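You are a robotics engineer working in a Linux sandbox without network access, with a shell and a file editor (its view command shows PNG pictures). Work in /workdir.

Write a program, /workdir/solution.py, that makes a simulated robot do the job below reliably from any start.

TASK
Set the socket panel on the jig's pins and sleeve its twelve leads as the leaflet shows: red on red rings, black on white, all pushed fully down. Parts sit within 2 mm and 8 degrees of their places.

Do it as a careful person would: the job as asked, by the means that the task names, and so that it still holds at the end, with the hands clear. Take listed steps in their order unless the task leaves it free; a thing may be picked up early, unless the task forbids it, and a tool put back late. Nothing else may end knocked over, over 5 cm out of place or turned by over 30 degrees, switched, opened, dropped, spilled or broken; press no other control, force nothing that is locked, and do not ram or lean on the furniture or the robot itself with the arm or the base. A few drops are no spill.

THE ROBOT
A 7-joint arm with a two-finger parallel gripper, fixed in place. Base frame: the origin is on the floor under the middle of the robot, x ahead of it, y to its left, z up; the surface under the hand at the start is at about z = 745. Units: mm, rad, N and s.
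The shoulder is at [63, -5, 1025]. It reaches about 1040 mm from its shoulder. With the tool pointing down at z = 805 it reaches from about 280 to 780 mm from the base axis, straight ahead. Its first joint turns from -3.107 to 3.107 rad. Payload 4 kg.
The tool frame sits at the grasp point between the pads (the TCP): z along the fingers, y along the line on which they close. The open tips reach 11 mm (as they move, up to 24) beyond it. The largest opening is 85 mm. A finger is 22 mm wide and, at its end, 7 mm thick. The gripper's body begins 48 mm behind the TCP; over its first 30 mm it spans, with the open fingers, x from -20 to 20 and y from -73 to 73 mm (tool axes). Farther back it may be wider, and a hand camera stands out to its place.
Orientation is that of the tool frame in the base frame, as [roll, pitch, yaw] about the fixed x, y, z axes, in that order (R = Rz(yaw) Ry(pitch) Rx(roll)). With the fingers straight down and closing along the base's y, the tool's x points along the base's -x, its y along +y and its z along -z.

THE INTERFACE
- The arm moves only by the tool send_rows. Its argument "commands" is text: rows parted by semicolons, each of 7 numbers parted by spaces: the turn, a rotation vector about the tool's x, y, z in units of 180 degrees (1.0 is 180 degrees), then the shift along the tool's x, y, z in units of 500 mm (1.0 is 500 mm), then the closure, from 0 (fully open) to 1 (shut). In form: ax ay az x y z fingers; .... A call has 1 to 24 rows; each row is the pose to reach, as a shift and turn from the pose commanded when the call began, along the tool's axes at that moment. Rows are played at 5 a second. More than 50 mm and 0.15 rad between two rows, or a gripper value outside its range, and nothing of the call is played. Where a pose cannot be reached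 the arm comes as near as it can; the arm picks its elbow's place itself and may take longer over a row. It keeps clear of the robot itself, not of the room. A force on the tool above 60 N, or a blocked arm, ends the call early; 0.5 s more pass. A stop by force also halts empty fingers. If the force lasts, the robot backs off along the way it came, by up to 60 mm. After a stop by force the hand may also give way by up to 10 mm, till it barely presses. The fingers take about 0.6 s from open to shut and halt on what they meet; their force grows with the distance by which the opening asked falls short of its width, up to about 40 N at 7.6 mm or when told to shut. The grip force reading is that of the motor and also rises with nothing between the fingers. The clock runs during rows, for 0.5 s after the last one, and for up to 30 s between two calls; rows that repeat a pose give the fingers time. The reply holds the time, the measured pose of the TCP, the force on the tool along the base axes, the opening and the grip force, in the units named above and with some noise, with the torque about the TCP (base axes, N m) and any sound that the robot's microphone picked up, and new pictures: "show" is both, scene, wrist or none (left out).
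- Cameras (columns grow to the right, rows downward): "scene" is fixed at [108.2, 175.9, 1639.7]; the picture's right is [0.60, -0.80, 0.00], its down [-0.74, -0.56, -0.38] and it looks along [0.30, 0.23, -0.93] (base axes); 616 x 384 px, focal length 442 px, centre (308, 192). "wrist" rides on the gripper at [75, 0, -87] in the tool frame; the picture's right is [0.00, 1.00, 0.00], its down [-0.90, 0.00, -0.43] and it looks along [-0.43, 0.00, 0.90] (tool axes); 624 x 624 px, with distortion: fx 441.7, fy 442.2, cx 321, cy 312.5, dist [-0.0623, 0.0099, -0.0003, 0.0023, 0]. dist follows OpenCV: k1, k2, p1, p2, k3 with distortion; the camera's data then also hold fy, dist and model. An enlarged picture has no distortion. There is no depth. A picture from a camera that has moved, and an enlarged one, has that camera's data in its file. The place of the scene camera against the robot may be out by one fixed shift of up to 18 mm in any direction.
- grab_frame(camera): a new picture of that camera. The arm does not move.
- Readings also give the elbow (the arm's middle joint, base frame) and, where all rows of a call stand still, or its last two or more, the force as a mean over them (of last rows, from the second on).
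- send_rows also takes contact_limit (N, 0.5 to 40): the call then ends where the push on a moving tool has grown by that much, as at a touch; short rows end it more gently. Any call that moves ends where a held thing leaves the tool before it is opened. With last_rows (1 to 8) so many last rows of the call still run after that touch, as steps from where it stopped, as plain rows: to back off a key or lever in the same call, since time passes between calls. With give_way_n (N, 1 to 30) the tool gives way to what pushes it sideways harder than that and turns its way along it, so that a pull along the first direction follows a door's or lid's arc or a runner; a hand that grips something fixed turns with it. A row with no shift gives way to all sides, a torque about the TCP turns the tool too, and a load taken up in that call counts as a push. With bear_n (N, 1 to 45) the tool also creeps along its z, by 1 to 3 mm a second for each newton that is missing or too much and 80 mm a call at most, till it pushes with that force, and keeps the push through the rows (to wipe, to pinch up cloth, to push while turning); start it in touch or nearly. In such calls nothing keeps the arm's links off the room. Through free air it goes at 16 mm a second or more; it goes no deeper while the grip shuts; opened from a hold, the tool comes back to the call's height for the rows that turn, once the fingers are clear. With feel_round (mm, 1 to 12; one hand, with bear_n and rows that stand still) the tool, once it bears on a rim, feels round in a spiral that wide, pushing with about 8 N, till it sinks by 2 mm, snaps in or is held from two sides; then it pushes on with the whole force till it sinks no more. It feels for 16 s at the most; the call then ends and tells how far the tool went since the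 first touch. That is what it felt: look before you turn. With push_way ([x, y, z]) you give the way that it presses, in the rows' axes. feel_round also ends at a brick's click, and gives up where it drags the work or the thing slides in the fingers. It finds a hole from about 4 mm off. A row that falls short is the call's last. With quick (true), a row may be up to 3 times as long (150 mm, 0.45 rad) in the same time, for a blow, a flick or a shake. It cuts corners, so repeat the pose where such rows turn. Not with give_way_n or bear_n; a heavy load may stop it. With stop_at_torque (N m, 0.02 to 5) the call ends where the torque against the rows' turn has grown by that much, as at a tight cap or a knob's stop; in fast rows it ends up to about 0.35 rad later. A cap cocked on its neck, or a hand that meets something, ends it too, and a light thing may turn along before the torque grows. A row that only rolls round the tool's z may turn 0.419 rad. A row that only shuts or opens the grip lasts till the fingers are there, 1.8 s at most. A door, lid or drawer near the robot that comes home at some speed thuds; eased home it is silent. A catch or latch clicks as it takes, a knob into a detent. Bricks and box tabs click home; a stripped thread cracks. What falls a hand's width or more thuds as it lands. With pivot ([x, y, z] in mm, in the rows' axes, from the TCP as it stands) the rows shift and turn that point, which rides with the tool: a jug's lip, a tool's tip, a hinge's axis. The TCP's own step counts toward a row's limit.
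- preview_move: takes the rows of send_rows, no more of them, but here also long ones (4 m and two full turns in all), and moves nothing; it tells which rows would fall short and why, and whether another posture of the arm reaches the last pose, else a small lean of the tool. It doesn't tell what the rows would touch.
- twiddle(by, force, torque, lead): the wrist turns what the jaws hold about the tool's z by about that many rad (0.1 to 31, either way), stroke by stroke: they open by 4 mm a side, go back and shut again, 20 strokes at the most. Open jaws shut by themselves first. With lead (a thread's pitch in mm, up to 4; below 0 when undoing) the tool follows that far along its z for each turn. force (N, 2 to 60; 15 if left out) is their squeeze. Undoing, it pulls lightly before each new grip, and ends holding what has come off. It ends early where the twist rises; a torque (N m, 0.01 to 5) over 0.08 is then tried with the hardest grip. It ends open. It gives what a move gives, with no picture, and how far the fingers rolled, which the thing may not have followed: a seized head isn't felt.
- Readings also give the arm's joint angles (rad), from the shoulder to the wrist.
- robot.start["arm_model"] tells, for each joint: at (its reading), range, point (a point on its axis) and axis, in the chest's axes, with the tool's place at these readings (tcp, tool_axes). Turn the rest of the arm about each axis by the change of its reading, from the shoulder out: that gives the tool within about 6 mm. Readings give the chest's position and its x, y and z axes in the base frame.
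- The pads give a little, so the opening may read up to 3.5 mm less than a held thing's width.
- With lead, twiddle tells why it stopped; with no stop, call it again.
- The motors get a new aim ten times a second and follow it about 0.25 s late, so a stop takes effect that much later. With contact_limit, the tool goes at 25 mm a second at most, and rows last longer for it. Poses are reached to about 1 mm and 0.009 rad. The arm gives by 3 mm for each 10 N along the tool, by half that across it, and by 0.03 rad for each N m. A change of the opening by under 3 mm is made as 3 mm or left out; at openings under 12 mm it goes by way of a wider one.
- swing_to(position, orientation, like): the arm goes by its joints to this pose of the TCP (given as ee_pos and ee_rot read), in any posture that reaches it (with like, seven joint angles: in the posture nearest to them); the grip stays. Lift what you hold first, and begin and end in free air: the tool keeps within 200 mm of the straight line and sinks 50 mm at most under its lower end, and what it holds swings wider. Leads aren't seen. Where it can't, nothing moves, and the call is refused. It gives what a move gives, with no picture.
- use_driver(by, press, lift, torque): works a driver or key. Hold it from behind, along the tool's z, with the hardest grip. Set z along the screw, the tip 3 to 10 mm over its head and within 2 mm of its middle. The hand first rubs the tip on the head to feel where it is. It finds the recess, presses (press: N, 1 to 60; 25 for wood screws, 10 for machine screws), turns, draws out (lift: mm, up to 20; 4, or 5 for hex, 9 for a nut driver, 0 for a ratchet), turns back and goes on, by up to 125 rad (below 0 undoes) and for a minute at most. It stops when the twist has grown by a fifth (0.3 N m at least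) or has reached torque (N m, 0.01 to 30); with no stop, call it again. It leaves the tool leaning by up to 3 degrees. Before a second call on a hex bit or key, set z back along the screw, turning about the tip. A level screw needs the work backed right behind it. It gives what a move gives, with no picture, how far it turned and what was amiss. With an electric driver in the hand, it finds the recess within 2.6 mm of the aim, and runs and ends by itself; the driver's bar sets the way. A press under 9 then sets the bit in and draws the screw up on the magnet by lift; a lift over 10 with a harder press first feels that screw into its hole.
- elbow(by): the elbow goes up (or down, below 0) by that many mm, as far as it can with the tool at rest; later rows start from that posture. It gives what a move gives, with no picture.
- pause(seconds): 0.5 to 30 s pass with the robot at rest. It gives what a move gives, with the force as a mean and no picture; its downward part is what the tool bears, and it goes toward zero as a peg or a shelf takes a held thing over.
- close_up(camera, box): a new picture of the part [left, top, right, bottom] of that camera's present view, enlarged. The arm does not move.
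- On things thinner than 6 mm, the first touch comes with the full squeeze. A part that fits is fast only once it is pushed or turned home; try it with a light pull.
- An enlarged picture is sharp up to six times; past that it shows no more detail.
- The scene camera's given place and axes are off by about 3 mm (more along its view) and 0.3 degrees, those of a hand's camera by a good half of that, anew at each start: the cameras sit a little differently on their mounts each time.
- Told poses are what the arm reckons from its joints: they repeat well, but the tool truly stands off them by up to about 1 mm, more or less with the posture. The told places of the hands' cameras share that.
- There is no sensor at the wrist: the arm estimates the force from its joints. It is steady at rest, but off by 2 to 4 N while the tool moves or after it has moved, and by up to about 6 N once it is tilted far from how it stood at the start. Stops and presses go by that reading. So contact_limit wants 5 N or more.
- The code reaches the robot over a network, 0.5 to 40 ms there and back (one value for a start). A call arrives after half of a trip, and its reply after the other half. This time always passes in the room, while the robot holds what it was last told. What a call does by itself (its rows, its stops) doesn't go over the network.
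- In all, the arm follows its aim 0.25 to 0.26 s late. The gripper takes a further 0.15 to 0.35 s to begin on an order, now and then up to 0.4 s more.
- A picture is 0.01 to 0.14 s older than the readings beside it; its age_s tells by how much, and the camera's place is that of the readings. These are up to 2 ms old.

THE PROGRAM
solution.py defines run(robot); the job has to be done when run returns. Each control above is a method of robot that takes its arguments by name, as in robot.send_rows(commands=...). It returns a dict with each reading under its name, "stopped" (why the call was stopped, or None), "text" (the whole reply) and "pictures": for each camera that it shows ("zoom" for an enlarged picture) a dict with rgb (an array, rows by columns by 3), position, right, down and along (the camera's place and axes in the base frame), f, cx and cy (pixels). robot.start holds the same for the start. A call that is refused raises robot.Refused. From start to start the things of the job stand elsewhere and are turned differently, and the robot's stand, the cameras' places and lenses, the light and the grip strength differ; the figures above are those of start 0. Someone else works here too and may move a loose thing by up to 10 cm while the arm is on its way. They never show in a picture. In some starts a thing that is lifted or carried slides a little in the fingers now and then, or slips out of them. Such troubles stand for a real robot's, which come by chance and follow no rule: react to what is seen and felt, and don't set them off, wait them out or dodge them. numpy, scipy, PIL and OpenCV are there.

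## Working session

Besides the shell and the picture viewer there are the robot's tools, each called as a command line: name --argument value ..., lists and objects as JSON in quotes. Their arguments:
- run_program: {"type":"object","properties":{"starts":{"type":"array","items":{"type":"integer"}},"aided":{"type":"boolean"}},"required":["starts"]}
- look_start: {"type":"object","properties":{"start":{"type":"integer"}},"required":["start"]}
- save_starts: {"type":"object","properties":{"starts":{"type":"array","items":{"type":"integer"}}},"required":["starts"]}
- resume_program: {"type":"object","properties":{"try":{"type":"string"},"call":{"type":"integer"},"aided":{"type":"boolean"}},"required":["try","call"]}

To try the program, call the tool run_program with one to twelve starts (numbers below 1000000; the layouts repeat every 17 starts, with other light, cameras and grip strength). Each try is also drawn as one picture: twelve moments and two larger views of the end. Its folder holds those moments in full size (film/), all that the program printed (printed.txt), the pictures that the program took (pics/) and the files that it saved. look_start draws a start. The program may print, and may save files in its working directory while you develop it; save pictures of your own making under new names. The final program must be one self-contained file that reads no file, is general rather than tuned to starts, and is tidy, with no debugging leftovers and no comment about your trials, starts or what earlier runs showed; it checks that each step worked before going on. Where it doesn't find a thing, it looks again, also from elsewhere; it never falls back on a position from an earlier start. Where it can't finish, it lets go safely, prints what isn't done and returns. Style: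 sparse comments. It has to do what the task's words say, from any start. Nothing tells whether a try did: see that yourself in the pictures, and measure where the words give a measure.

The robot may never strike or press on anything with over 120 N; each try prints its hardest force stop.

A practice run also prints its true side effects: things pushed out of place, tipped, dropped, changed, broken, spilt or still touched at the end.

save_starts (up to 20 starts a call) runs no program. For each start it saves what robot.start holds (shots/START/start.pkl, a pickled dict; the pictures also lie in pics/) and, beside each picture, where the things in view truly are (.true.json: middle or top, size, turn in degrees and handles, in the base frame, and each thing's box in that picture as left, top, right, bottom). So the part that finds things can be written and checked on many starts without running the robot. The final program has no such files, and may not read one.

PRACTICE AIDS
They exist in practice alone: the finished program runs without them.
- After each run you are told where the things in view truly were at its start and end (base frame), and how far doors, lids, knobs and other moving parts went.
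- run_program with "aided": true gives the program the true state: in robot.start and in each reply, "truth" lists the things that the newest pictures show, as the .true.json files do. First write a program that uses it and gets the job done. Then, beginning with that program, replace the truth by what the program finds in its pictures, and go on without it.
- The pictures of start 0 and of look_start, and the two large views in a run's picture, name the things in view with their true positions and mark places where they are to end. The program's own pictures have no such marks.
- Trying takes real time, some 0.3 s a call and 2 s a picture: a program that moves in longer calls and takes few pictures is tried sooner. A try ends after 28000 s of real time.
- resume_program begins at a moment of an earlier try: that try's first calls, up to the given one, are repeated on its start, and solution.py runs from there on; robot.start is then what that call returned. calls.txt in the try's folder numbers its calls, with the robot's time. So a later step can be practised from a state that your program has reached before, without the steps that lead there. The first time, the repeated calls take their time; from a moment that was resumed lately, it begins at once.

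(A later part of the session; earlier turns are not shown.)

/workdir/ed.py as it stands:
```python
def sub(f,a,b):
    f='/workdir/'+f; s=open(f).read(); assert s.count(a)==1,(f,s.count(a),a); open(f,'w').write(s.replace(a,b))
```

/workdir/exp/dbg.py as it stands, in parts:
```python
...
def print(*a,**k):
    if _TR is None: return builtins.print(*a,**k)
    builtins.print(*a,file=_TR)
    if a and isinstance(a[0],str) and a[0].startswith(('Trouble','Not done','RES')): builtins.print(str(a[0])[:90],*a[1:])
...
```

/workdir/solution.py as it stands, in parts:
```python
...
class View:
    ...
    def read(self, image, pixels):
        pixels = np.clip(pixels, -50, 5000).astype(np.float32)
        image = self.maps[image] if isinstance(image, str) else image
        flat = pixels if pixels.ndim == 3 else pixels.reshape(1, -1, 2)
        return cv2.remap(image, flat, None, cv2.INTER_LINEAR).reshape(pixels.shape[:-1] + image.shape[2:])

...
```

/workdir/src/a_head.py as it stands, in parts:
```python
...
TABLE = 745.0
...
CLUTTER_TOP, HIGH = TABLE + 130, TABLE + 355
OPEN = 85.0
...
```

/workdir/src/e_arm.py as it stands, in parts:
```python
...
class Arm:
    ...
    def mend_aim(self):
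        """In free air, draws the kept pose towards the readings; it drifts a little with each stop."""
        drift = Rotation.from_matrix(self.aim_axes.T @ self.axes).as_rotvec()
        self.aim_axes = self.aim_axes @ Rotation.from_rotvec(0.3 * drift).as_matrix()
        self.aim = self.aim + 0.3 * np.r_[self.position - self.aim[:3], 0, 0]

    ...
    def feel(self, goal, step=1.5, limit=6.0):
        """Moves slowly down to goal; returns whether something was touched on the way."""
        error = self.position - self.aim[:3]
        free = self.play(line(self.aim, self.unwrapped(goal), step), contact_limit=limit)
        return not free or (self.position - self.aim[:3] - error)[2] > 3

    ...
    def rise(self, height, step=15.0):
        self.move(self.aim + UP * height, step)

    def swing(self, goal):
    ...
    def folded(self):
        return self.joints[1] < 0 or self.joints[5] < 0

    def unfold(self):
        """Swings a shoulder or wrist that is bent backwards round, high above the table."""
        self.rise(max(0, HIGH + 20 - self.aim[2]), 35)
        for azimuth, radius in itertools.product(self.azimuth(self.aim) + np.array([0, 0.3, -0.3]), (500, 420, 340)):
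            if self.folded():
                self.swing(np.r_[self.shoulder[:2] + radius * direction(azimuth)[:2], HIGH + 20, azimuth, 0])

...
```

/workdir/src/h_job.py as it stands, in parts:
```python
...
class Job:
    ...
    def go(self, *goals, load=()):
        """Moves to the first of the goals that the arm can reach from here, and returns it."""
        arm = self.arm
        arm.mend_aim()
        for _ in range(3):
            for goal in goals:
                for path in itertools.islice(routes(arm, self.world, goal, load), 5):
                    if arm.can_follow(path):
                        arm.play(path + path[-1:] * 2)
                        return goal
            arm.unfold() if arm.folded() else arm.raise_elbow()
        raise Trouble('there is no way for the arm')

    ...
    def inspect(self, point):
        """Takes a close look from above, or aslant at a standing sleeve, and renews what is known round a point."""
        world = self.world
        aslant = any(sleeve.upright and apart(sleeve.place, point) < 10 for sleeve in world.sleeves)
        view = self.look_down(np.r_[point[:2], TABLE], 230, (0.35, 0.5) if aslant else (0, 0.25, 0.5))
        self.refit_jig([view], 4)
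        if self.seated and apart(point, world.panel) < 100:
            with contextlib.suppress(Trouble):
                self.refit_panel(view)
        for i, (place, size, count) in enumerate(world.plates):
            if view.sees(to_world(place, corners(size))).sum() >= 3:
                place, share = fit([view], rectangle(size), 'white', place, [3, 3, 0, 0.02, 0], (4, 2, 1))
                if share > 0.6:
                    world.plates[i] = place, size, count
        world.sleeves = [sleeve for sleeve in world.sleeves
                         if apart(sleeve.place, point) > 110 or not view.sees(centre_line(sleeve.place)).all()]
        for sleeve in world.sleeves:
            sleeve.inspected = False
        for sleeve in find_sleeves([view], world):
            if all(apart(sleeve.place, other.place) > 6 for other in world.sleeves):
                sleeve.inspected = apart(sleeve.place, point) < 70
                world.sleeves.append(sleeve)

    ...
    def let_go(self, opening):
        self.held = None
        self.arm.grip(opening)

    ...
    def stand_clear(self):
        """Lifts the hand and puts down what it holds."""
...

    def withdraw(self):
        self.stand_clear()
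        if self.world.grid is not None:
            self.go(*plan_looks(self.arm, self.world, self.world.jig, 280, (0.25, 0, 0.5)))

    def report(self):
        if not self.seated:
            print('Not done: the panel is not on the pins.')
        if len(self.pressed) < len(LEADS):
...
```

```bash
cd /workdir; for d in runs/05[01]_* runs/063_*; do n=$(grep -c "^   q \[" $d/trace.txt); echo "$d $n $(grep -c unfold $d/trace.txt)"; done; cat exp/dbg.py; grep -h "^   q \[" runs/05[01]_*/trace.txt runs/063_*/trace.txt | head -30
```

```text
runs/050_start109 10 0
runs/050_start111 1 0
runs/050_start114 3 0
runs/050_start231 6 0
runs/050_start236 3 0
runs/050_start244 9 0
runs/051_start306 9 0
runs/051_start307 3 0
runs/051_start308 10 0
runs/051_start309 4 0
runs/051_start310 4 0
runs/051_start311 3 0
runs/063_start312 7 0
runs/063_start313 2 0
runs/063_start314 57 0
runs/063_start315 2 0
runs/063_start316 11 0
runs/063_start317 10 0

# ======== dev only
import pickle, time as _time, traceback
np.set_printoptions(precision=2, suppress=True, linewidth=200)
import builtins
_TR=open('trace.txt','w',buffering=1) if __name__!='__main__' else None
def print(*a,**k):
    if _TR is None: return builtins.print(*a,**k)
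    builtins.print(*a,file=_TR)
    if a and isinstance(a[0],str) and a[0].startswith(('Trouble','Not done','RES')): builtins.print(str(a[0])[:90],*a[1:])
_N=[0]; _ARM=[None]; SAVE=True; _T0=_time.time()
def _fmt(v):
    if isinstance(v,np.ndarray): return str(np.round(v,2).tolist()) if v.size<8 else f'arr{v.shape}'
    if isinstance(v,(float,np.floating)): return f'{v:.2f}'
    if isinstance(v,Sleeve): return f'{v.colour}{"^"*int(v.upright)}{np.round(v.place[:4],1).tolist()}'
    if isinstance(v,Grasp): return f'G(turn{np.degrees(v.turn):.0f} t{np.degrees(v.tilt):.0f} a{v.ahead} s{v.aside} o{v.opening} m{v.margin:.1f})'
    if isinstance(v,(tuple,list)): return '('+','.join(map(_fmt,v))+')' if len(v)<7 else f'list{len(v)}'
    if isinstance(v,(View,World,Arm)): return type(v).__name__
    return str(v)
_D=[0]
def _trace(cls,name,pre=True):
    f=getattr(cls,name)
    def g(self,*a,**k):
        arm=self if isinstance(self,Arm) else self.arm; _ARM[0]=arm
        if pre: print(' '*_D[0]+f"[{arm.reply.get('time',0):.0f}s #{_CALLS[0]}] {name}",*map(_fmt,a))
        if isinstance(self,Job) and (_D[0]==0 or name in('take_panel','set_panel')): _dump(self)
        _D[0]+=1
        try: r=f(self,*a,**k)
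        finally: _D[0]-=1
        if not pre: print(' '*_D[0]+f'{name} ->',_fmt(r),'w',arm.width,'F',arm.reply.get('force'))
        elif name=='check_leads': print(' '*_D[0]+'  check_leads ->',sorted(self.world.sleeved),sorted(self.pressed))
        elif r is not None and not isinstance(r,View): print(' '*_D[0]+f'  {name} ->',_fmt(r),'w',arm.width)
        return r
    setattr(cls,name,g)
for _n in ('survey','inspect','take_sleeve','lay_down','roll_out','sweep_out','sight','take_panel','set_panel','mount','press','recover','read_rings','search','sight_held','has_entered','check_leads','push','stand_clear','search_panel','right_panel','free_panel','lay_panel','sight_panel'):
    if hasattr(Job,_n): _trace(Job,_n)
_lower=Arm.lower
def _l(self,goal,point,*a):
    r=_lower(self,goal,point,*a); e=self.where(point)-tool_point(goal,point)
    print(' '*_D[0]+f'lower -> h {r[0]:.2f} {r[1]} off {e@direction(goal[3]):.2f} {e@direction(goal[3]+np.pi/2):.2f} w {self.width}'); return r
Arm.lower=_l
_CALLS=[0]
_go=Job.go
DROP=dict(p=0,lo=0.4,n=0,rng=np.random.default_rng(0),panel=0)
def _g(self,*goals,load=()):
    if not goals: return _go(self)
    goal=goals[0]
    sleeve=self.held and isinstance(self.held[0],Sleeve)
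    if (sleeve and goal[4]>0.9 and DROP['n']>0 and DROP['rng'].random()<DROP['p']) or (len(load) and DROP['panel']>0 and apart(goal,self.world.jig)<70):
        DROP['n' if sleeve else 'panel']-=1
        path=next(p for p in routes(self.arm,self.world,goal,load) if self.arm.can_follow(p)); k=min(len(path),int(len(path)*DROP['rng'].uniform(DROP['lo'],1.1))); arm=self.arm
        arm.play(path[:k]); print('RES drop at',to_local(self.world.jig,arm.position).round(),k,len(path)); arm.opening=self.held[1].opening+4; arm.play([arm.aim]*3); self.held=None
        raise Trouble('test drop')
    r=_go(self,*goals,load=load); q=self.arm.posture(r)[0]
    if r is not goal: print('   OTHER GOAL',_fmt(r))
    if JOINTS or q is None or np.abs(q-self.arm.joints).max()>1.0: print(' '*_D[0]+'  q',_fmt(self.arm.joints),'planned',_fmt(q))
    return r
Job.go=_g; JOINTS=False
class _Rb:
    def __init__(s,r): s.r=r
    def __getattr__(s,n):
        v=getattr(s.r,n)
        if n in('start','Refused'): return v
        def g(**k):
            _CALLS[0]+=1; r=v(**k)
            if r.get('stopped') and 'contact_limit' not in k: print('   STOP',n,r['stopped'])
            if n=='preview_move' and r.get('would fall short'): print('   PREVIEW',r['would fall short'].split('(row')[-1][:110],_ARM[0].joints if _ARM[0] else '')
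            if 'heard' in r['text']: print('   HEARD',[l for l in r['text'].split('\n') if 'heard' in l],r.get('heard'))
            return r
        return g
_fit=fit
def fit(views,outline,name,guess,spread,reaches):
    p,s=_fit(views,outline,name,guess,spread,reaches); name=name if isinstance(name,str) else 'img'
    if SAVE and len(views)==1 and reaches[-1]<1 and _D[0]>=0:
        v=views[0]; e=outline(to_local(p,v.centre)) if callable(outline) else outline
        im=np.ascontiguousarray(np.clip(v.rgb[:,:,::-1]*1.3,0,255).astype(np.uint8)); P=to_world(p,e[:,0])
        for u,ok in zip(v.project(P),v.sees(P)):
            if np.abs(u).max()<3000: cv2.circle(im,(int(u[0]*16),int(u[1]*16)),20,(0,255,255) if ok else (255,90,0),-1,cv2.LINE_AA,4)
        _N[0]+=1; cv2.putText(im,f'{_N[0]} {name} {s:.2f}',(4,22),0,.7,(255,255,255),2); cv2.imwrite(f'fit{_N[0]:03d}.jpg',im)
        print(' '*_D[0]+f'  fit{_N[0]} {name} {s:.2f}',_fmt(p),'moved',_fmt(p-guess))
    return p,s

def _plain(o): return {k:v for k,v in o.__dict__.items() if k not in('robot','arm','world','reply','lens','sleeves','grid','failed','failures','to_edge','to_clutter')}
def _dump(job):
    w=job.world; L=job.arm.lens
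    J=_plain(job); h=J.pop('held'); J['held']=None
    H=h and (_plain(h[0]) if isinstance(h[0],Sleeve) else h[0],_plain(h[1]))
    d=dict(job=J,held=H,arm=_plain(job.arm),world=_plain(w),sleeves=[_plain(s) for s in w.sleeves],lens={k:getattr(L,k) for k in('centre','axes','focal','middle','dist','size')},calls=_CALLS[0])
    if w.grid is not None: d['grid']=(dict(w.grid.__dict__),np.clip(w.to_edge,0,120).astype(np.int8),np.clip(w.to_clutter,-120,120).astype(np.int8))
    import zlib; open(f'state{_CALLS[0]:04d}.bin','wb').write(zlib.compress(pickle.dumps(d)))
def _restore(robot,blob):
    import zlib; d=pickle.loads(zlib.decompress(blob)); N=lambda c:c.__new__(c)
    job=N(Job); job.__dict__.update(d['job']); job.robot=robot; job.arm=a=N(Arm); a.__dict__.update(d['arm']); a.robot=robot; a.reply={}
    a.lens=N(View); a.lens.__dict__.update(d['lens']); job.world=w=World(); w.__dict__.update(d['world']); _CALLS[0]=d['calls']
    for x in d['sleeves']: s=Sleeve(0,x['place']); s.__dict__.update(x); w.sleeves.append(s)
    if d.get('held'):
        a0,g0=d['held']; g=N(Grasp); g.__dict__.update(g0)
        if isinstance(a0,dict): s=Sleeve(0,a0['place']); s.__dict__.update(a0); a0=s
        job.held=a0,g
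    if 'grid' in d: w.grid=N(Grid); w.grid.__dict__.update(d['grid'][0]); w.to_edge,w.to_clutter=(x.astype(float) for x in d['grid'][1:])
    return job

_run=run
def run(robot): _run(_Rb(robot))
   q [1.4, 0.73, 0.84, 1.78, -0.39, 0.54, -0.55] planned [0.87, 0.61, -0.0, 1.76, 0.64, 0.6, -1.44]
   q [1.34, 0.7, 0.81, 1.84, -0.35, 0.5, -0.57] planned [0.82, 0.59, -0.0, 1.82, 0.68, 0.58, -1.48]
   q [1.64, 1.43, 1.17, 1.13, -0.16, 1.26, -1.74] planned [1.2, 1.18, -0.0, 1.1, 0.92, 1.51, -2.37]
   q [1.78, 1.4, 1.09, 1.08, -0.08, 1.31, -1.81] planned [1.37, 1.2, -0.0, 1.05, 0.89, 1.55, -2.37]
   q [1.64, 1.41, 1.1, 1.07, -0.09, 1.32, -1.8] planned [1.24, 1.2, -0.0, 1.04, 0.89, 1.56, -2.36]
   q [1.76, 1.38, 1.02, 1.06, -0.01, 1.33, -1.86] planned [1.38, 1.2, -0.0, 1.04, 0.89, 1.56, -2.36]
   q [1.74, 1.35, 1.03, 1.2, 0.01, 1.18, -1.83] planned [1.31, 1.15, 0.0, 1.18, 0.94, 1.47, -2.4]
   q [1.62, 1.37, 1.0, 1.07, 0.01, 1.31, -1.86] planned [1.24, 1.2, -0.0, 1.04, 0.89, 1.55, -2.36]
   q [0.86, 0.42, 0.03, 2.14, -0.13, 0.14, 0.14] planned [0.22, 0.57, -0.87, 2.14, 1.3, 0.47, -1.23]
   q [0.56, 0.6, 0.08, 1.77, -0.15, 0.34, 0.14] planned [0.05, 0.71, -0.7, 1.77, 1.0, 0.54, -0.84]
   q [1.71, 0.75, 0.71, 1.95, -0.26, 0.36, -0.8] planned [1.24, 0.66, -0.0, 1.92, 0.87, 0.51, -1.84]
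   q [1.1, 0.95, 1.06, 1.66, -0.92, 1.11, -1.78] planned [0.51, 0.72, -0.0, 1.63, 0.0, 0.79, -2.53]
   q [1.47, 0.7, 0.87, 1.86, -0.42, 0.5, -0.51] planned [0.92, 0.57, -0.0, 1.84, 0.68, 0.57, -1.5]
   q [1.71, 0.69, 0.84, 1.86, -0.36, 0.5, -0.56] planned [1.17, 0.57, -0.0, 1.83, 0.68, 0.58, -1.49]
   q [0.93, 0.65, 0.17, 1.68, -0.29, 0.39, 0.25] planned [0.41, 0.74, -0.67, 1.68, 0.93, 0.56, -0.75]
   q [1.81, 1.36, 1.19, 1.67, -0.27, 0.33, -1.26] planned [1.18, 0.99, -0.0, 1.64, 1.52, 0.99, -2.54]
   q [1.81, 1.36, 1.08, 1.3, 0.01, 0.8, -1.64] planned [1.33, 1.11, -0.0, 1.27, 1.18, 1.21, -2.32]
   q [1.89, 1.26, 1.02, 1.58, 0.19, 0.53, -1.73] planned [1.35, 1.02, -0.0, 1.56, 1.35, 1.08, -2.49]
   q [1.46, 1.44, 1.03, 0.8, 0.0, 1.3, -1.74] planned [1.16, 1.3, -0.0, 0.79, 1.0, 1.51, -2.13]
   q [-0.27, 1.18, -0.96, 1.71, -0.19, 0.19, 1.51] planned [0.28, 0.89, -0.0, 1.74, -1.57, 0.82, 2.49]
   q [-0.4, 1.32, -1.01, 1.52, -0.14, 0.63, 1.77] planned [0.12, 1.02, -0.0, 1.54, -1.25, 1.15, 2.49]
   q [1.84, 1.26, 1.02, 1.58, 0.17, 0.61, -1.76] planned [1.29, 1.01, -0.0, 1.56, 1.28, 1.13, -2.5]
   q [1.74, 1.12, 1.02, 1.9, 0.2, 0.12, -1.52] planned [1.12, 0.85, -0.0, 1.88, 1.62, 0.84, -2.62]
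   q [-0.21, 1.35, -1.08, 1.56, -0.02, 0.42, 1.57] planned [0.33, 1.01, -0.0, 1.58, -1.44, 1.03, 2.5]
   q [-0.31, 1.33, -1.03, 1.51, -0.12, 0.56, 1.71] planned [0.21, 1.02, -0.0, 1.53, -1.32, 1.1, 2.47]
   q [-0.27, 1.35, -1.08, 1.64, -0.06, 0.28, 1.57] planned [0.3, 0.98, -0.0, 1.66, -1.55, 0.98, 2.56]
   q [-0.23, 1.34, -1.03, 1.5, -0.12, 0.5, 1.67] planned [0.29, 1.02, -0.0, 1.53, -1.38, 1.06, 2.46]
   q [1.89, 1.25, 1.0, 1.61, 0.29, 0.4, -1.76] planned [1.34, 1.01, -0.0, 1.58, 1.46, 1.01, -2.5]
   q [0.11, 0.94, -0.86, 1.79, -0.19, 0.26, 1.35] planned [0.64, 0.73, -0.0, 1.81, -1.35, 0.71, 2.26]
   q [-0.23, 1.32, -0.97, 1.42, -0.21, 0.61, 1.76] planned [0.24, 1.05, -0.0, 1.44, -1.31, 1.1, 2.4]
```

```bash
cd /workdir; cat src/b_see.py src/c_fit.py src/d_find.py
```

```text
# ---------------------------------------------------------------- pictures

class View:
    """A picture with its camera, and maps of how green, red, brown, black and white it is."""

    def __init__(self, picture, level=None):
        self.centre = np.array(picture['position'], float)
        self.axes = np.array([picture['right'], picture['down'], picture['along']], float)
        self.focal = np.array([picture['f'], picture.get('fy', picture['f'])], float)
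        self.middle = np.array([picture['cx'], picture['cy']], float)
        self.dist = np.array(picture.get('dist', np.zeros(5)), float)
        self.rgb = rgb = cv2.GaussianBlur(np.asarray(picture['rgb'], np.float32), (0, 0), 0.6)
        self.size = np.array(rgb.shape[1::-1])
        r, g, b = cv2.split(rgb)
        top, low = rgb.max(axis=2), rgb.min(axis=2)
        green = (g - np.maximum(r, b)) / (g + 12)
        self.level = level or float(np.median(g[green > 0.15]) if (green > 0.15).mean() > 0.03 else 125)
        self.maps = {
            'green': green,
            'red': np.minimum(r - g, r + b - 2 * g) / (r + 25),
            'brown': np.minimum(r - g, 2.5 * (g - b)) / (r + 25),
            'black': -np.log((top + 3 * (top - low) + 10) / self.level),
            'dark': -top / self.level,
            'white': low / self.level,
            'ring': r / self.level - 2 * green,
        }
        self.free = np.ones(rgb.shape[:2], np.float32)

    def project(self, points):
        v = (np.asarray(points, float) - self.centre) @ self.axes.T
        n = v[..., :2] / np.maximum(v[..., 2:], 1e-3)
        x, y = n[..., 0], n[..., 1]
        k1, k2, p1, p2, _ = self.dist
        r2 = np.minimum(x * x + y * y, 2.0)
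        bend = np.stack([2 * p1 * x * y + p2 * (r2 + 2 * x * x), p1 * (r2 + 2 * y * y) + 2 * p2 * x * y], -1)
        return (n * (1 + k1 * r2 + k2 * r2 * r2)[..., None] + bend) * self.focal + self.middle

    def seen_from(self, position, turn):
        view = copy.copy(self)
        view.centre, view.axes = (self.centre - position) @ turn, self.axes @ turn
        return view

    def scale(self, point):
        return self.focal[0] / ((point - self.centre) @ self.axes[2])

    def at_height(self, point, z):
        """Where the line of sight through a point is at height z."""
        return self.centre + (point - self.centre) * (z - self.centre[2]) / (point[2] - self.centre[2])

    def read(self, image, pixels):
        pixels = np.clip(pixels, -50, 5000).astype(np.float32)
        image = self.maps[image] if isinstance(image, str) else image
        flat = pixels if pixels.ndim == 3 else pixels.reshape(1, -1, 2)
        return cv2.remap(image, flat, None, cv2.INTER_LINEAR).reshape(pixels.shape[:-1] + image.shape[2:])

    def sample(self, image, points):
        return self.read(image, self.project(points))

    def sees(self, points):
        return self.sample(self.free, points) > 0.99

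    def hide(self, points, radius):
        for point, pixel in zip(points, self.project(points)):
            if (point - self.centre) @ self.axes[2] > 25 and np.abs(pixel).max() < 3000:
                cv2.circle(self.free, tuple(int(u) for u in pixel), int(radius * self.scale(point) + 1), 0, -1)


class Grid:
    """Square cells on the table round a point."""

    def __init__(self, centre, half, step):
        self.step, self.n = step, 2 * int(half / step) + 1
        self.origin = np.array(centre[:2], float) - step * (self.n // 2)

    def points(self, z):
        line = np.arange(self.n) * self.step
        x, y = np.meshgrid(self.origin[0] + line, self.origin[1] + line)
        return np.dstack([x, y, np.full_like(x, z)])

    def cells(self, points):
        return (np.asarray(points)[..., :2] - self.origin) / self.step

    def plan(self, views, z, name):
        """A map as seen from above at height z, averaged over the views, and where it is known."""
        points = self.points(z)
        total, count = np.zeros((2, self.n, self.n), np.float32)
        for view in views:
            pixels = view.project(points)
            seen = view.read(view.free, pixels) > 0.99
            total += view.read(name, pixels) * seen
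            count += seen
        return total / np.maximum(count, 1), count > 0

    def matches(self, image, template, reach, turns):
        """The best response of a template (a function of local x and y) per cell, and its heading."""
        line = np.arange(-int(reach / self.step), int(reach / self.step) + 1) * self.step
        x, y = np.meshgrid(line, line)
        best, heading = np.full(image.shape, -np.inf, np.float32), np.zeros(image.shape)
        for turn in turns:
            parts = template(x * np.cos(turn) + y * np.sin(turn), y * np.cos(turn) - x * np.sin(turn))
            means = [cv2.filter2D(image, -1, (part / part.sum()).astype(np.float32)) for part in parts]
            score = means[0] - np.max(means[1:], axis=0)
            heading[score > best] = turn
            best = np.maximum(best, score)
        return best, heading

    def peaks(self, score, heading, z, least, spacing, most):
        score, found = score.copy(), []
        while len(found) < most and score.max() > least:
            j, i = np.unravel_index(score.argmax(), score.shape)
            found.append((np.r_[self.origin + self.step * np.array([i, j]), z, heading[j, i], 0], float(score[j, i])))
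            cv2.circle(score, (int(i), int(j)), int(spacing / self.step), -1e3, -1)
        return found


def box(x, y, size, centre=(0, 0), soft=1.0):
    inside = np.minimum(size[0] / 2 - np.abs(x - centre[0]), size[1] / 2 - np.abs(y - centre[1]))
    return np.clip(inside / soft + 0.5, 0, 1)


def ramp(image, low, high):
    return np.clip((image - low) / (high - low), 0, 1).astype(np.float32)


# ---------------------------------------------------------------- fitting outlines

def segment(a, b, inner, spacing=2.0):
    """Edge samples: each is a point, the edge's direction there, and a point on its inner side."""
    a, b = np.array(a, float), np.array(b, float)
    count = max(2, int(np.linalg.norm(b - a) / spacing))
    points = a + (np.arange(count)[:, None] + 0.5) / count * (b - a)
    return np.stack(np.broadcast_arrays(points, unit(b - a), np.array(inner, float)), 1)


def rectangle(size, centre=(0, 0), z=0.0):
    c = corners(size, centre, z)
    return np.concatenate([segment(c[i - 1], c[i], [*centre, z])[1:-1] for i in range(4)])


def circle(centre, radius, count=32):
    a = np.arange(count) * 2 * np.pi / count
    out = np.c_[np.cos(a), np.sin(a), 0 * a]
    return np.stack(np.broadcast_arrays(centre + radius * out, np.cross([0, 0, 1], out), centre), 1)


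def sleeve_outline(eye):
    """The silhouette of a sleeve that lies along x, seen from eye."""
    half, radius = SLEEVE_LENGTH / 2, SLEEVE_RADIUS
    parts = []
    for end in (-1, 1):
        rim = circle(np.array([0, 0, end * (half - 0.15)]), radius - 0.1, 48)[:, :, [2, 0, 1]]
        sight = eye - rim[:, 0]
        side_seen = (sight * rim[:, 0])[:, 1:].sum(axis=1) > 0
        rim[:, 2] = 0
        parts.append(rim[side_seen != (end * sight[:, 0] > 0)])
    across = max(np.hypot(eye[1], eye[2]), radius)
    for sign in (-1, 1):
        a = np.arctan2(eye[2], eye[1]) + sign * np.arccos(radius / across)
        y, z = radius * np.cos(a), radius * np.sin(a)
        parts.append(segment([1 - half, y, z], [half - 1, y, z], [0, 0, 0], 0.7 * np.linalg.norm(eye) / across))
    return np.concatenate(parts)


def find_edges(view, name, pixels, normals, reach):
    """How far out along each normal the map falls most steeply, and whether there is an edge at all."""
    steps = np.arange(-int(2 * reach) - 3, int(2 * reach) + 4) / 2
    profile = view.read(name, pixels[:, None] + steps[:, None] * normals[:, None])
    fall = (profile[:, :-6] - profile[:, 6:]) * (1 - 0.4 * (steps[3:-3] / reach) ** 2)
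    found = steps[3:-3][fall.argmax(axis=1)]
    for _ in range(2):
        window = found[:, None] + np.linspace(-2.5, 2.5, 11)
        colour = view.read(view.rgb, pixels[:, None] + window[..., None] * normals[:, None])
        step = colour[:, 0] - colour[:, -1]
        share = np.einsum('nkc,nc->nk', colour - colour[:, -1:], step) / ((step ** 2).sum(axis=1)[:, None] + 1)
        found = found + np.clip((share.sum(axis=1) - 5.5) / 2, -1.5, 1.5)
    clear = view.read(view.free, pixels + found[:, None] * normals) > 0.99
    return found, clear & (fall.max(axis=1) > 0.08) & (np.linalg.norm(step, axis=1) > 0.1 * view.level)


def fit(views, outline, name, guess, spread, reaches):
    """Shifts and turns a place, by about `spread` at most, till its outline lies on the views' edges.

    Returns the place and the share of the outline in sight that was found.
    """
    place, spread, swell = np.array(guess, float), np.r_[spread, 0.25], 0.0
    for reach in reaches:
        slopes, misses, widths, in_sight = [], [], [], 0
        for view in views:
            edge = outline(to_local(place, view.centre)) if callable(outline) else outline
            edge = edge[view.sees(to_world(place, edge[:, 0]))] if len(edge) else edge
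            if not len(edge):
                continue
            pixels = view.project(to_world(place, edge[:, 0]))
            normals = unit(view.project(to_world(place, edge[:, 0] + 0.05 * edge[:, 1])) - pixels)[:, ::-1] * [1, -1]
            outward = pixels - view.project(to_world(place, edge[:, 2]))
            normals *= np.where((outward * normals).sum(axis=1) < 0, -1, 1)[:, None]
            width = max(reach * view.scale(to_world(place, edge[:, 0].mean(axis=0))), 1.5)
            found, good = find_edges(view, name, pixels, normals, width)
            moved = [((view.project(to_world(place + 1e-3 * d, edge[:, 0])) - pixels) * normals).sum(axis=1) * 1e3
                     for d in np.eye(len(place))]
            slopes.append(np.c_[np.transpose(moved), np.ones(len(edge))][good] * spread)
            misses.append(found[good] - swell)
            widths.append(np.full(good.sum(), width))
            in_sight += len(edge)
        if sum(map(len, misses)) < 8:
            return place, 0.0
        slopes, misses, widths = map(np.concatenate, (slopes, misses, widths))
        strayed = np.r_[place - guess, swell] / np.maximum(spread, 1e-9)
        change = np.zeros(len(spread))
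        for narrow in (1, 0.5, 0.3, 0.2, 0.2):
            weight = 1 / (1 + ((misses - slopes @ change) / np.maximum(widths * narrow, 0.4)) ** 2) ** 2
            change = np.linalg.solve(slopes.T * weight @ slopes + np.eye(len(spread)), slopes.T @ (weight * misses) - strayed)
        place, swell = place + (change * spread)[:-1], swell + change[-1] * spread[-1]
    return place, float((np.abs(misses - slopes @ change) < np.maximum(0.5 * widths, 1.0)).sum() / in_sight)


# ---------------------------------------------------------------- finding the things

JIG_OUTLINE = np.concatenate([rectangle(BLOCK_SIZE, (x, 0)) for x in (-BLOCK_X, BLOCK_X)] + [rectangle(RIB_SIZE)])
RINGS_OUTLINE = np.concatenate([circle(lead, RING) for lead in LEADS])
PANEL_PROFILE = np.array([[0, y * side, z] for side in (1, -1)
                          for y, z in ((25, 0), (25, -BOARD), (13, LEAD_HEIGHT), (18.5, -PANEL_HEIGHT))])
TOPPLED = rad([117, 145, 180])


def turned_to_dark(views, place, name, sign):
    """The place or its half turn: the one where the pin places stand out more on that map."""
    def contrast(p):
        spots = to_world(p, (PINS[:, None] + corners((2, 2))).reshape(-1, 3))
        return sign * np.mean(np.concatenate([view.sample(name, spots)[view.sees(spots)] for view in views]))
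    return max(place, np.r_[place[:3], place[3] + np.pi, -place[4:]], key=contrast)


def find_jig(views):
    def template(x, y):
        blocks = box(np.abs(x), y, (14, 46), (BLOCK_X, 0), 4)
        return (box(x, y, (220, 76), soft=4) - box(np.abs(x), y, (28, 60), (BLOCK_X, 0), 4),
                box(x, y, (256, 112), soft=4) - box(x, y, (234, 90), soft=4), 0.001 + blocks)
    grid = Grid(np.mean([view.centre for view in views], axis=0), 520, 4)
    brown, _ = grid.plan(views, JIG_BASE, 'brown')
    score, heading = grid.matches(ramp(brown, 0.06, 0.16), template, 142, rad(np.arange(0, 180, 3)))
    for guess, _ in grid.peaks(score, heading, JIG_TOP, 0.25, 60, 3):
        place, share = fit(views, JIG_OUTLINE, 'white', guess, [8, 8, 2, 0.1, 0], (9, 5, 2, 1))
        if share > 0.6 and any(view.sees(to_world(place, corners((190, 50)))).all() for view in views):
            return turned_to_dark(views, place, 'white', -1)
    return None


def find_plates(views, jig):
    grid = Grid(jig, 480, 3)
    grey = ramp(grid.plan(views, PLATE_TOP, 'white')[0], 0.7, 0.95) * ramp(grid.plan(views, PLATE_TOP, 'green')[0], 0.12, 0.06)
    plates = []
    for size, columns in PLATES:
        def template(x, y):
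            rim = box(x, y, np.add(size, 20), soft=3) - box(x, y, np.add(size, 4), soft=3)
            return box(x, y, size, soft=3), rim * (np.abs(x) > size[0] / 2), rim * (np.abs(y) > size[1] / 2)
        score, heading = grid.matches(grey, template, 104, jig[3] + rad(np.arange(-45, 45, 3)))
        for guess, _ in grid.peaks(score, heading, PLATE_TOP, 0.68, 100, 1):
            plates.append((fit(views, rectangle(size), 'white', guess, [4, 4, 0, 0.05, 0], (4, 2, 1))[0], size, columns))
    return plates


def find_leaflet(views):
    """The middle of the leaflet's foot; it leans back along the place's y."""
    def template(x, y):
        return (box(x, y, (LEAFLET_WIDTH, 20), (0, 10), 4), box(x, y, (LEAFLET_WIDTH, 12), (0, -6), 4),
                box(np.abs(x), y, (20, 12), (LEAFLET_WIDTH / 2 + 10, 6), 4))
    grid = Grid(np.mean([view.centre for view in views], axis=0), 620, 4)
    paper = ramp(grid.plan(views, TABLE, 'white')[0], 0.9, 1.3)
    facing = np.arctan2(grid.origin[1] + 620, grid.origin[0] + 620) - np.pi / 2
    score, heading = grid.matches(paper, template, 236, facing + rad(np.arange(-60, 60, 1.5)))
    foot = segment([-LEAFLET_WIDTH / 2, 0, 0], [LEAFLET_WIDTH / 2, 0, 0], [0, 50, 0], 5)
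    for guess, _ in grid.peaks(score, heading, TABLE, 0.6, 100, 1):
        return fit(views, foot, 'white', guess, [4, 4, 0, 0.03, 0], (6, 3))[0]
    return None


def find_panel(views, near, half, z):
    def template(x, y):
        distance = np.min([np.hypot(x - lead[0], y - lead[1]) for lead in LEADS], axis=0)
        rings = np.clip(RING - distance, 0, 1)
        return rings, box(x, y, (170, 50)) * np.clip(distance - RING - 2, 0, 1)
    grid = Grid(near, half, 3)
    image = ramp(grid.plan(views, z, 'ring')[0], 0.5, 1.2)
    score, heading = grid.matches(image, template, 90, rad(np.arange(0, 180, 3)))
    for guess, _ in grid.peaks(score, heading, z, 0.3, 60, 3):
        place, share = max((fit(views, RINGS_OUTLINE, 'ring', np.r_[guess, roll], [4, 4, 8, 0.05, 0.1, 0.2], (4, 3, 2, 1, 1))
                            for roll in (0, 0.4, -0.4, 0.8, -0.8)), key=lambda result: result[1])
        if share > 0.5:
            return levelled(turned_to_dark(views, place, 'black', 1))
    return None


def levelled(panel):
    """The panel's place without the errors of sight, if it stands on the table."""
    if panel[2] < TABLE + PANEL_HEIGHT + 6 and abs(panel[4]) < 0.06 and abs(panel[5]) < 0.15:
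        return np.r_[panel[:2], TABLE + PANEL_HEIGHT, panel[3], 0, 0]
    return panel


def colourless(view):
    return ramp(view.maps['green'], 0.14, 0.07) * ramp(view.maps['brown'], 0.13, 0.08) * ramp(view.maps['white'], 0.15, 0.3)


def spot_sockets(view, near, half):
    """Places of rows of six pale blocks, such as a toppled panel shows."""
    def template(x, y):
        gaps = box((x + 13) % 26, y, (5, 7), (13, 0), 2) * (np.abs(x) < 84)
        return gaps, *(box(np.abs(x), y, (12, 7), (middle, 0), 2) for middle in (13, 39, 65))
    grid = Grid(near, half, 2)
    score, heading = grid.matches(1 - grid.plan([view], TABLE + 35, colourless(view))[0], template, 86, rad(np.arange(0, 180, 2)))
    return [row for row, _ in grid.peaks(score, heading, TABLE + 35, 0.55, 60, 2)]


def lowest_point(panel):
    points = to_world(panel, PANEL_PROFILE)
    return points[points[:, 2].argmin()]


def fit_toppled(views, row):
    """The place of a panel that lies on its side or back at a row of sockets, and how well that agrees with the views."""
    def agreement(place):
        both = either = 0.0
        for view, pale in zip(views, images):
            drawn = np.zeros_like(pale)
            for lead in LEADS:
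                cv2.fillConvexPoly(drawn, cv2.convexHull(view.project(to_world(place, lead + socket)).astype(np.int32)), 1)
            if to_local(place, view.centre)[2] > 0:
                cv2.fillConvexPoly(drawn, view.project(to_world(place, corners(PANEL_SIZE))).astype(np.int32), 0)
            both += (drawn * pale).sum()
            either += (drawn * view.free).sum() + pale.sum()
        return 2 * both / (either + 1)
    socket = np.r_[corners(SOCKET_SIZE, z=-BOARD), corners(SOCKET_SIZE, z=-PANEL_HEIGHT)]
    images = []
    for view in views:
        region = np.zeros_like(view.free)
        around = np.r_[corners((170, 60), z=-25), corners((170, 60), z=10)]
        cv2.fillConvexPoly(region, cv2.convexHull(view.project(to_world(row, around)).astype(np.int32)), 1)
        images.append(colourless(view) * view.free * region)
    places = []
    for turn, roll, aside, floor in itertools.product((0, np.pi), TOPPLED, range(-21, 22, 3), (TABLE, JIG_BASE)):
        place = np.r_[to_world(row, [0, aside, 0])[:2], 0, row[3] + turn, 0, roll]
        place[2] = floor - lowest_point(place)[2]
        places.append(place)
    place = max(places, key=agreement)
    for step in np.tile(np.diag([2, 2, 0, 0.02, 0, 0]), (4, 1)):
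        place = max(place, place + step, place - step, key=agreement)
    return place, agreement(place)


def sits_on(panel, seat):
    return bool((np.abs(to_local(seat, to_world(panel, PINS)) - PINS) < [3.5, 3.5, 1.8]).all()) and abs(panel[5]) < 0.13


def spot_sleeves(view, near, half, z):
    """Sleeves that seem to lie at height z: a list of colour, place and score."""
    def template(x, y):
        return (box(x, y, (18, 5.5), soft=1.5), box(x, y, (18, 2.5), (0, 6.5), 1.5), box(x, y, (18, 2.5), (0, -6.5), 1.5),
                box(np.abs(x), y, (3, 6), (13.5, 0), 1.5))
    grid = Grid(near, half, 1.5)
    found = []
    for colour, knees, levels in (('red', (0.2, 0.42), (0, 1)), ('black', (-0.35, 0.15, 1.0), (0, 1, 2.4))):
        image, known = grid.plan([view], z, colour)
        score, heading = grid.matches(np.interp(image, knees, levels).astype(np.float32), template, 16.5, rad(np.arange(0, 180, 15)))
        score[cv2.erode(known.astype(np.uint8), np.ones((11, 11), np.uint8)) == 0] = 0
        found += [(colour, place, value) for place, value in grid.peaks(score, heading, z, 0.3, 5, 60)]
    return found


def spot_upright(view, near, half, z):
    """Sleeves that seem to stand on end with their tops at height z, told by the dark bore: as spot_sleeves."""
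    def template(x, y):
        return box(x, y, (1.6, 1.6)), *(box(x, y, (1.4, 1.4), 2.7 * direction(a)) for a in np.arange(6) * np.pi / 3)
    grid = Grid(near, half, 0.9)
    (dark, known), (green, _) = grid.plan([view], z, 'dark'), grid.plan([view], z, 'green')
    score, heading = grid.matches(-np.log(0.05 - dark), template, 4.5, [0])
    score[(cv2.erode(known.astype(np.uint8), np.ones((9, 9), np.uint8)) == 0) | (cv2.blur(green, (5, 5)) > 0.1)] = 0
    found = []
    for top, value in grid.peaks(score, heading, z, 0.3, 5, 30):
        colour = 'red' if np.median(view.sample('red', circle(top[:3], 2.5)[:, 0])) > 0.17 else 'black'
        found.append((colour, top + [0, 0, -SLEEVE_LENGTH / 2, 0, np.pi / 2], 0.4 * value))
    return found


def centre_line(place, count=9):
    return to_world(place, np.linspace(-7, 7, count)[:, None] * [1, 0, 0])


def lies_at(views, place, colour):
    points = to_world(place, [[x, y, 0] for x in range(-7, 8, 2) for y in (-2, -1, 1, 2)])
    seen = [[np.median(view.sample(name, points)[view.sees(points)]) for name in ('red', 'green', 'brown', 'black')]
            for view in views if view.sees(points).mean() > 0.5]
    if not seen:
        return False
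    red, green, brown, black = np.median(seen, axis=0)
    return red > 0.3 if colour == 'red' else abs(green) < 0.12 and brown < 0.09 and black > -0.5


def stands_at(view, foot, colour):
    """The top of an upright black sleeve may shine grey, and its side mirrors what it stands on."""
    points = np.concatenate([circle(foot + [0, 0, height], 2.3, 12)[:, 0] for height in (15, 18, 20)])
    red, green, brown, black, dark = (view.sample(name, points) for name in ('red', 'green', 'brown', 'black', 'dark'))
    like = red > 0.2 if colour == 'red' else (red < 0.2) & ((dark > -0.55) | (green < 0.15) & (brown < 0.09) & (black > -0.55))
    return bool(like.mean() > 0.6)


def shows_sleeve(views, place, colour):
    if place[4] < 1:
        return lies_at(views, place, colour)
    return stands_at(views[0], place[:3] - [0, 0, SLEEVE_LENGTH / 2], colour)


def find_fingers(views):
    """How far the open fingers seem to be from where they are, in views given in the tool's axes."""
    half, tip = OPEN / 2, fingertip(OPEN)
    edges = np.concatenate([segment([-6, half, tip], [5, half, tip], [0, half, 0], 0.5),
                            segment([-11, half, tip - 7], [-11, half, tip - 30], [0, half, 0], 1.0),
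                            segment([10.3, half + 1, tip - 1.8], [10.3, half + 5, tip - 1.8], [0, half + 3, 0], 0.2)])
    place, share = fit(views, np.concatenate([edges, edges * [1, -1, 1]]), 'dark', np.zeros(5), [3, 3, 3, 0, 0], (3.5, 2, 1, 0.6))
    return place[:3] if share > 0.4 else None
```

```bash
cd /workdir; python - <<'E'
import glob,re,ast
for f in sorted(glob.glob('runs/0[4-6]*/trace.txt')):
    n=0;m=0
    for l in open(f):
        g=re.match(r'\s*q (\[.*?\]) planned',l)
        if g:
            q=ast.literal_eval(g.group(1))
            if q[5]<0: n+=1; m=min(m,q[5])
    if n: print(f,n,m)
E
grep -n "^   q \[" -B6 runs/066_start309/trace.txt | sed -n '1,200p' | grep -n "#75" ; grep -n "1318s" -A12 runs/066_start309/trace.txt | cut -c1-200; sed -n '745,756p' runs/066_start309/calls.txt | cut -c1-200; cat exp/foot.txt
```

```text
runs/045_start225/trace.txt 3 -0.2
runs/045_start226/trace.txt 2 -0.2
runs/045_start227/trace.txt 13 -0.77
runs/045_start229/trace.txt 2 -0.18
runs/045_start232/trace.txt 1 -0.75
runs/051_start306/trace.txt 1 -0.03
runs/051_start310/trace.txt 5 -1.82
runs/060_start309/trace.txt 1 -0.19
runs/063_start313/trace.txt 1 -0.22
runs/064_start309/trace.txt 5 -0.53
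runs/066_start309/trace.txt 8 -1.96
41:155- [1332s #751] sight black[402.8, 353.5, 748.5, 0.9]
45:159-[1332s #752] survey
154:[1318s #746] take_sleeve black[402.8, 353.5, 748.5, 0.9] G(turn180 t-30 a6.5 s0 o16 m4.5)
155- [1332s #751] sight black[402.8, 353.5, 748.5, 0.9]
156-    fit51 black 0.90 [401.68, 350.51, 748.5, 0.91, 0.0] moved [0.0, -0.01, 0.0, -0.0, 0.0]
157-   sight -> [401.68, 350.51, 748.5, 0.91, 0.0] w 15.9
158-  take_sleeve -> False w 15.9
159-[1332s #752] survey
160-   q [0.6, 0.9, -1.68, 1.32, -1.97, -1.55, 2.4] planned [1.27, 0.37, -0.0, 1.34, 0.0, 1.08, 0.0]
161-   q [-0.01, 0.87, -1.82, 1.53, -2.01, -1.56, 2.29] planned [0.8, 0.22, -0.0, 1.56, -0.0, 1.01, 0.0]
162-   q [-0.35, 0.94, -1.74, 1.33, -1.92, -1.6, 2.37] planned [0.32, 0.36, -0.0, 1.36, 0.0, 1.07, -0.0]
163-[1350s #763] take_sleeve black[404.1, 350.8, 748.5, 0.9] G(turn0 t-30 a6.5 s0 o16.0 m4.5)
164-   q [0.45, 1.36, -1.3, 0.9, -2.14, -1.96, 2.65] planned [0.81, 1.07, -0.0, 0.93, 0.02, 1.67, 0.04]
165- [1362s #766] sight black[404.1, 350.8, 748.5, 0.9]
166-    fit52 black 0.98 [402.34, 351.67, 748.5, 0.91, 0.0] moved [-0.03, -0.02, 0.0, 0.0, 0.0]
745 1317.5 s send_rows
746 1317.5 s grab_frame
747 1318.6 s preview_move
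748 1323.6 s send_rows
749 1328.6 s send_rows
750 1330.5 s send_rows
751 1332.4 s send_rows
752 1332.4 s close_up
753 1332.7 s preview_move
754 1338.4 s send_rows
755 1342.3 s send_rows
756 1344.5 s send_rows
cases=[((120,-5),0),((-40,-4.5),0.1),((20,-8),0.5),((-228,60),1.0),((-150,-11),1.5),((226,30),0.3)]; budget=12
while cases and budget:
  budget-=1; loc,h=cases[0]
  try:
    place=np.r_[to_world(world.leaflet,[*loc,3.5]),world.leaflet[3]+h,0]
    g=plan_grasp(arm,world,None,place,(x for x in sleeve_grasps() if round(np.degrees(x.turn))%90==0),[None]*6)
    if g is None: builtins.print("RES",loc,"n/a"); cases.pop(0); continue
    if not job.held: job.survey(); job.fetch("black")
    job.held[0].place[3]=arm.azimuth(world.jig)-g.turn+0.1*budget-0.6
    job.lay_down(); s=world.sleeves[-1]; job.inspect(s.place); s=min((t for t in world.sleeves if t.colour=="black"),key=lambda t:apart(t.place,s.place))
    k=plan_grasp(arm,world,s,s.place,[Grasp(g.turn+f,g.tilt,g.ahead,0,g.width,9,3.0) for f in (0,np.pi)])
    if not (k and job.take_sleeve(s,k)): builtins.print("RES restage",_fmt(k)); continue
    job.go(g.hand(place)+UP*40); r=arm.lower(g.hand(place),TIP,(20,7),(-7,)); arm.rise(0.5); job.let_go(round(arm.width)+9); arm.rise(HOVER)
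    cases.pop(0); t0=arm.reply["time"]; job.survey(); job.fetch("black")
    builtins.print("RES",loc,_fmt(g),"laid",round(r[0],1),"fetched in",round(arm.reply["time"]-t0))
  except (Trouble,ValueError) as e:
    builtins.print("RES",loc,str(e)[:50]); job.stand_clear()
    if "taken" in str(e) or "found" in str(e): break
job.stand_clear()
```

```bash
cd /workdir; python - <<'E'
from ed import sub
import inspect; print(inspect.getsource(sub))
E
cat res.py; ls runs/066_start309/state07*
```

```text
def sub(f,a,b):
    f='/workdir/'+f; s=open(f).read(); assert s.count(a)==1,(f,s.count(a),a); open(f,'w').write(s.replace(a,b))

"""python res.py RUN CALL 'code using job'  -> solution.py for resume_program"""
import sys,glob,base64
from dev import build
run=glob.glob(f'runs/{sys.argv[1]}*')[0]; blob=open(f'{run}/state{int(sys.argv[2]):04d}.bin','rb').read()
code=sys.argv[3] if len(sys.argv)>3 else 'job.work()'
open('solution.py','w').write(build()+open('exp/dbg.py').read()+f"\ndef run(robot):\n    import base64; job=_restore(_Rb(robot),base64.b64decode({base64.b64encode(blob)!r})); arm,world=job.arm,job.world\n"+''.join('    '+l+'\n' for l in code.split('\n')))
print(run)
runs/066_start309/state0700.bin
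runs/066_start309/state0713.bin
runs/066_start309/state0720.bin
runs/066_start309/state0731.bin
runs/066_start309/state0740.bin
runs/066_start309/state0746.bin
runs/066_start309/state0752.bin
runs/066_start309/state0763.bin
runs/066_start309/state0775.bin
runs/066_start309/state0781.bin
```

```bash
cd /workdir; python - <<'E'
from ed import sub
sub('src/e_arm.py',"""        self.rise(max(0, HIGH + 20 - self.aim[2]), 35)
        for azimuth""","""        with contextlib.suppress(Trouble):
            self.rise(max(0, HIGH + 20 - self.aim[2]), 35)
        for azimuth""")
sub('src/e_arm.py',"""            if self.folded():
                self.swing(""","""            if self.folded() and self.aim[2] > CLUTTER_TOP + 50:
                self.swing(""")
sub('src/h_job.py',"""        arm.mend_aim()
        for _ in range(3):""","""        arm.mend_aim()
        if arm.joints[5] < -1:
            arm.unfold()
        for _ in range(3):""")
sub('src/h_job.py',"""    def withdraw(self):
        self.stand_clear()
""","""    def withdraw(self):
        with contextlib.suppress(Trouble):
            self.stand_clear()
        if self.held:
            self.arm.feel(np.r_[self.arm.aim[:2], TABLE, self.arm.aim[3:]], 4)
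            self.let_go(OPEN if self.arm.width > 30 else round(self.arm.width) + 9)
            self.stand_clear()
""")
E
python res.py 066_start309 775 'job.lay_down(); builtins.print("RES",arm.joints)
job.fetch("black"); builtins.print("RES",arm.joints, job.held[0].place)
job.lay_down=lambda: (_ for _ in ()).throw(Trouble("test"))
job.withdraw(); job.report()'
```

```text
runs/066_start309
```

resume_program --try "066_start309" --call 775

```text
start 309: the program crashed; ended at 1426 s after 30 calls; force stops 0; side effects: sl sleeve is still touched; picture: runs/067_start309/film.png
truly, at the start (base frame, mm): twelve-up socket panel middle [382.0, 601.0, 763.0], turned 129.0 degrees; long black sleeve middle [246.0, 687.0, 749.0], turned 29.0 degrees; long black sleeve middle [350.0, 340.0, 749.0], turned -84.0 degrees; long black sleeve middle [269.0, 427.0, 748.0], turned 162.0 degrees; long black sleeve middle [273.0, 352.0, 749.0], turned -172.0 degrees; long black sleeve middle [297.0, 488.0, 758.0], turned 33.0 degrees; long black sleeve middle [209.0, 448.0, 749.0], turned -37.0 degrees; long black sleeve middle [363.0, 301.0, 749.0], turned 5.0 degrees; long black sleeve middle [486.0, 538.0, 749.0], turned -30.0 degrees; long red sleeve middle [756.0, 189.0, 749.0], turned -162.0 degrees; long red sleeve middle [530.0, 480.0, 749.0], turned 113.0 degrees; long red sleeve middle [663.0, 381.0, 749.0], turned -95.0 degrees; long red sleeve middle [361.0, 250.0, 749.0], turned 7.0 degrees
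truly, at the end (base frame, mm): twelve-up socket panel middle [461.0, 411.0, 779.0], turned -45.0 degrees; long black sleeve middle [407.0, 448.0, 784.0], turned -46.0 degrees; long black sleeve middle [498.0, 356.0, 784.0], turned -93.0 degrees; long black sleeve middle [461.0, 430.0, 784.0], turned -74.0 degrees; long black sleeve middle [462.0, 393.0, 784.0], turned -45.0 degrees; long black sleeve middle [443.0, 411.0, 784.0], turned 141.0 degrees; long black sleeve middle [443.0, 448.0, 784.0], turned -40.0 degrees; long black sleeve middle [498.0, 393.0, 784.0], turned 132.0 degrees; long black sleeve middle [448.0, 321.0, 808.0], turned 56.0 degrees; long red sleeve middle [480.0, 411.0, 783.0], turned -45.0 degrees; long red sleeve middle [425.0, 467.0, 783.0], turned -45.0 degrees; long red sleeve middle [480.0, 375.0, 783.0], turned 134.0 degrees; long red sleeve middle [425.0, 430.0, 783.0], turned -45.0 degrees; leaflet middle [558.0, 663.0, 878.0], turned -45.0 degrees
RES [ 1.11  0.54  0.42  2.25  0.97 -0.25  2.12]
RES [ 0.93  0.73 -0.15  1.72  0.84  0.91  0.93] [448.28 321.   748.5    2.58   0.  ]
Traceback (most recent call last):
  File "solution.py", line 1965, in run
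    job.withdraw(); job.report()
    ~~~~~~~~~~~~^^
  File "solution.py", line 1824, in withdraw
    self.stand_clear()
    ~~~~~~~~~~~~~~~~^^
  File "solution.py", line 1880, in g
    if isinstance(self,Job) and (_D[0]==0 or name in('take_panel','set_panel')): _dump(self)
                                                                                 ~~~~~^^^^^^
  File "solution.py", line 1944, in _dump
    import zlib; open(f'state{_CALLS[0]:04d}.bin','wb').write(zlib.compress(pickle.dumps(d)))
                                                                            ~~~~~~~~~~~~^^^
AttributeError: Can't get local object 'run.<locals>.<lambda>'
```

```bash
cd /workdir; python res.py 066_start309 775 'job.lay_down(); builtins.print("RES",arm.joints)
job.fetch("black"); builtins.print("RES",arm.joints, job.held[0].place)
Job.lay_down=lambda s: (_ for _ in ()).throw(Trouble("test"))
job.withdraw(); job.report()'
```

```text
runs/066_start309
```

resume_program --try "066_start309" --call 775

```text
start 309: the program ran to its end; ended at 1441 s after 36 calls; force stops 0; side effects: none; picture: runs/068_start309/film.png
truly, at the start (base frame, mm): twelve-up socket panel middle [382.0, 601.0, 763.0], turned 129.0 degrees; long black sleeve middle [246.0, 687.0, 749.0], turned 29.0 degrees; long black sleeve middle [350.0, 340.0, 749.0], turned -84.0 degrees; long black sleeve middle [269.0, 427.0, 748.0], turned 162.0 degrees; long black sleeve middle [273.0, 352.0, 749.0], turned -172.0 degrees; long black sleeve middle [297.0, 488.0, 758.0], turned 33.0 degrees; long black sleeve middle [209.0, 448.0, 749.0], turned -37.0 degrees; long black sleeve middle [363.0, 301.0, 749.0], turned 5.0 degrees; long black sleeve middle [486.0, 538.0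, 749.0], turned -30.0 degrees; long red sleeve middle [756.0, 189.0, 749.0], turned -162.0 degrees; long red sleeve middle [530.0, 480.0, 749.0], turned 113.0 degrees; long red sleeve middle [663.0, 381.0, 749.0], turned -95.0 degrees; long red sleeve middle [361.0, 250.0, 749.0], turned 7.0 degrees
truly, at the end (base frame, mm): twelve-up socket panel middle [461.0, 411.0, 779.0], turned -45.0 degrees; long black sleeve middle [407.0, 448.0, 784.0], turned -46.0 degrees; long black sleeve middle [498.0, 356.0, 784.0], turned -93.0 degrees; long black sleeve middle [461.0, 430.0, 784.0], turned -74.0 degrees; long black sleeve middle [462.0, 393.0, 784.0], turned -45.0 degrees; long black sleeve middle [443.0, 411.0, 784.0], turned 141.0 degrees; long black sleeve middle [443.0, 448.0, 784.0], turned -40.0 degrees; long black sleeve middle [498.0, 393.0, 784.0], turned 132.0 degrees; long black sleeve middle [449.0, 321.0, 748.0], turned 57.0 degrees; long red sleeve middle [480.0, 411.0, 783.0], turned -45.0 degrees; long red sleeve middle [425.0, 467.0, 783.0], turned -45.0 degrees; long red sleeve middle [480.0, 375.0, 783.0], turned 134.0 degrees; long red sleeve middle [425.0, 430.0, 783.0], turned -45.0 degrees; leaflet middle [558.0, 663.0, 878.0], turned -45.0 degrees
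RES [ 1.11  0.54  0.42  2.25  1.   -0.25  2.1 ]
RES [ 0.96  0.73 -0.09  1.72  0.8   0.89  0.97] [448.51 320.79 748.5    2.58   0.  ]
Not done: 1 leads are bare and 7 sleeves are not pushed home.
```

```bash
cd /workdir; mkdir -p keep/src_069; cp src/*.py keep/src_069/; cat src/*.py exp/dbg.py > solution.py; python -c "import ast;ast.parse(open('solution.py').read())"
```

```text
(no output)
```

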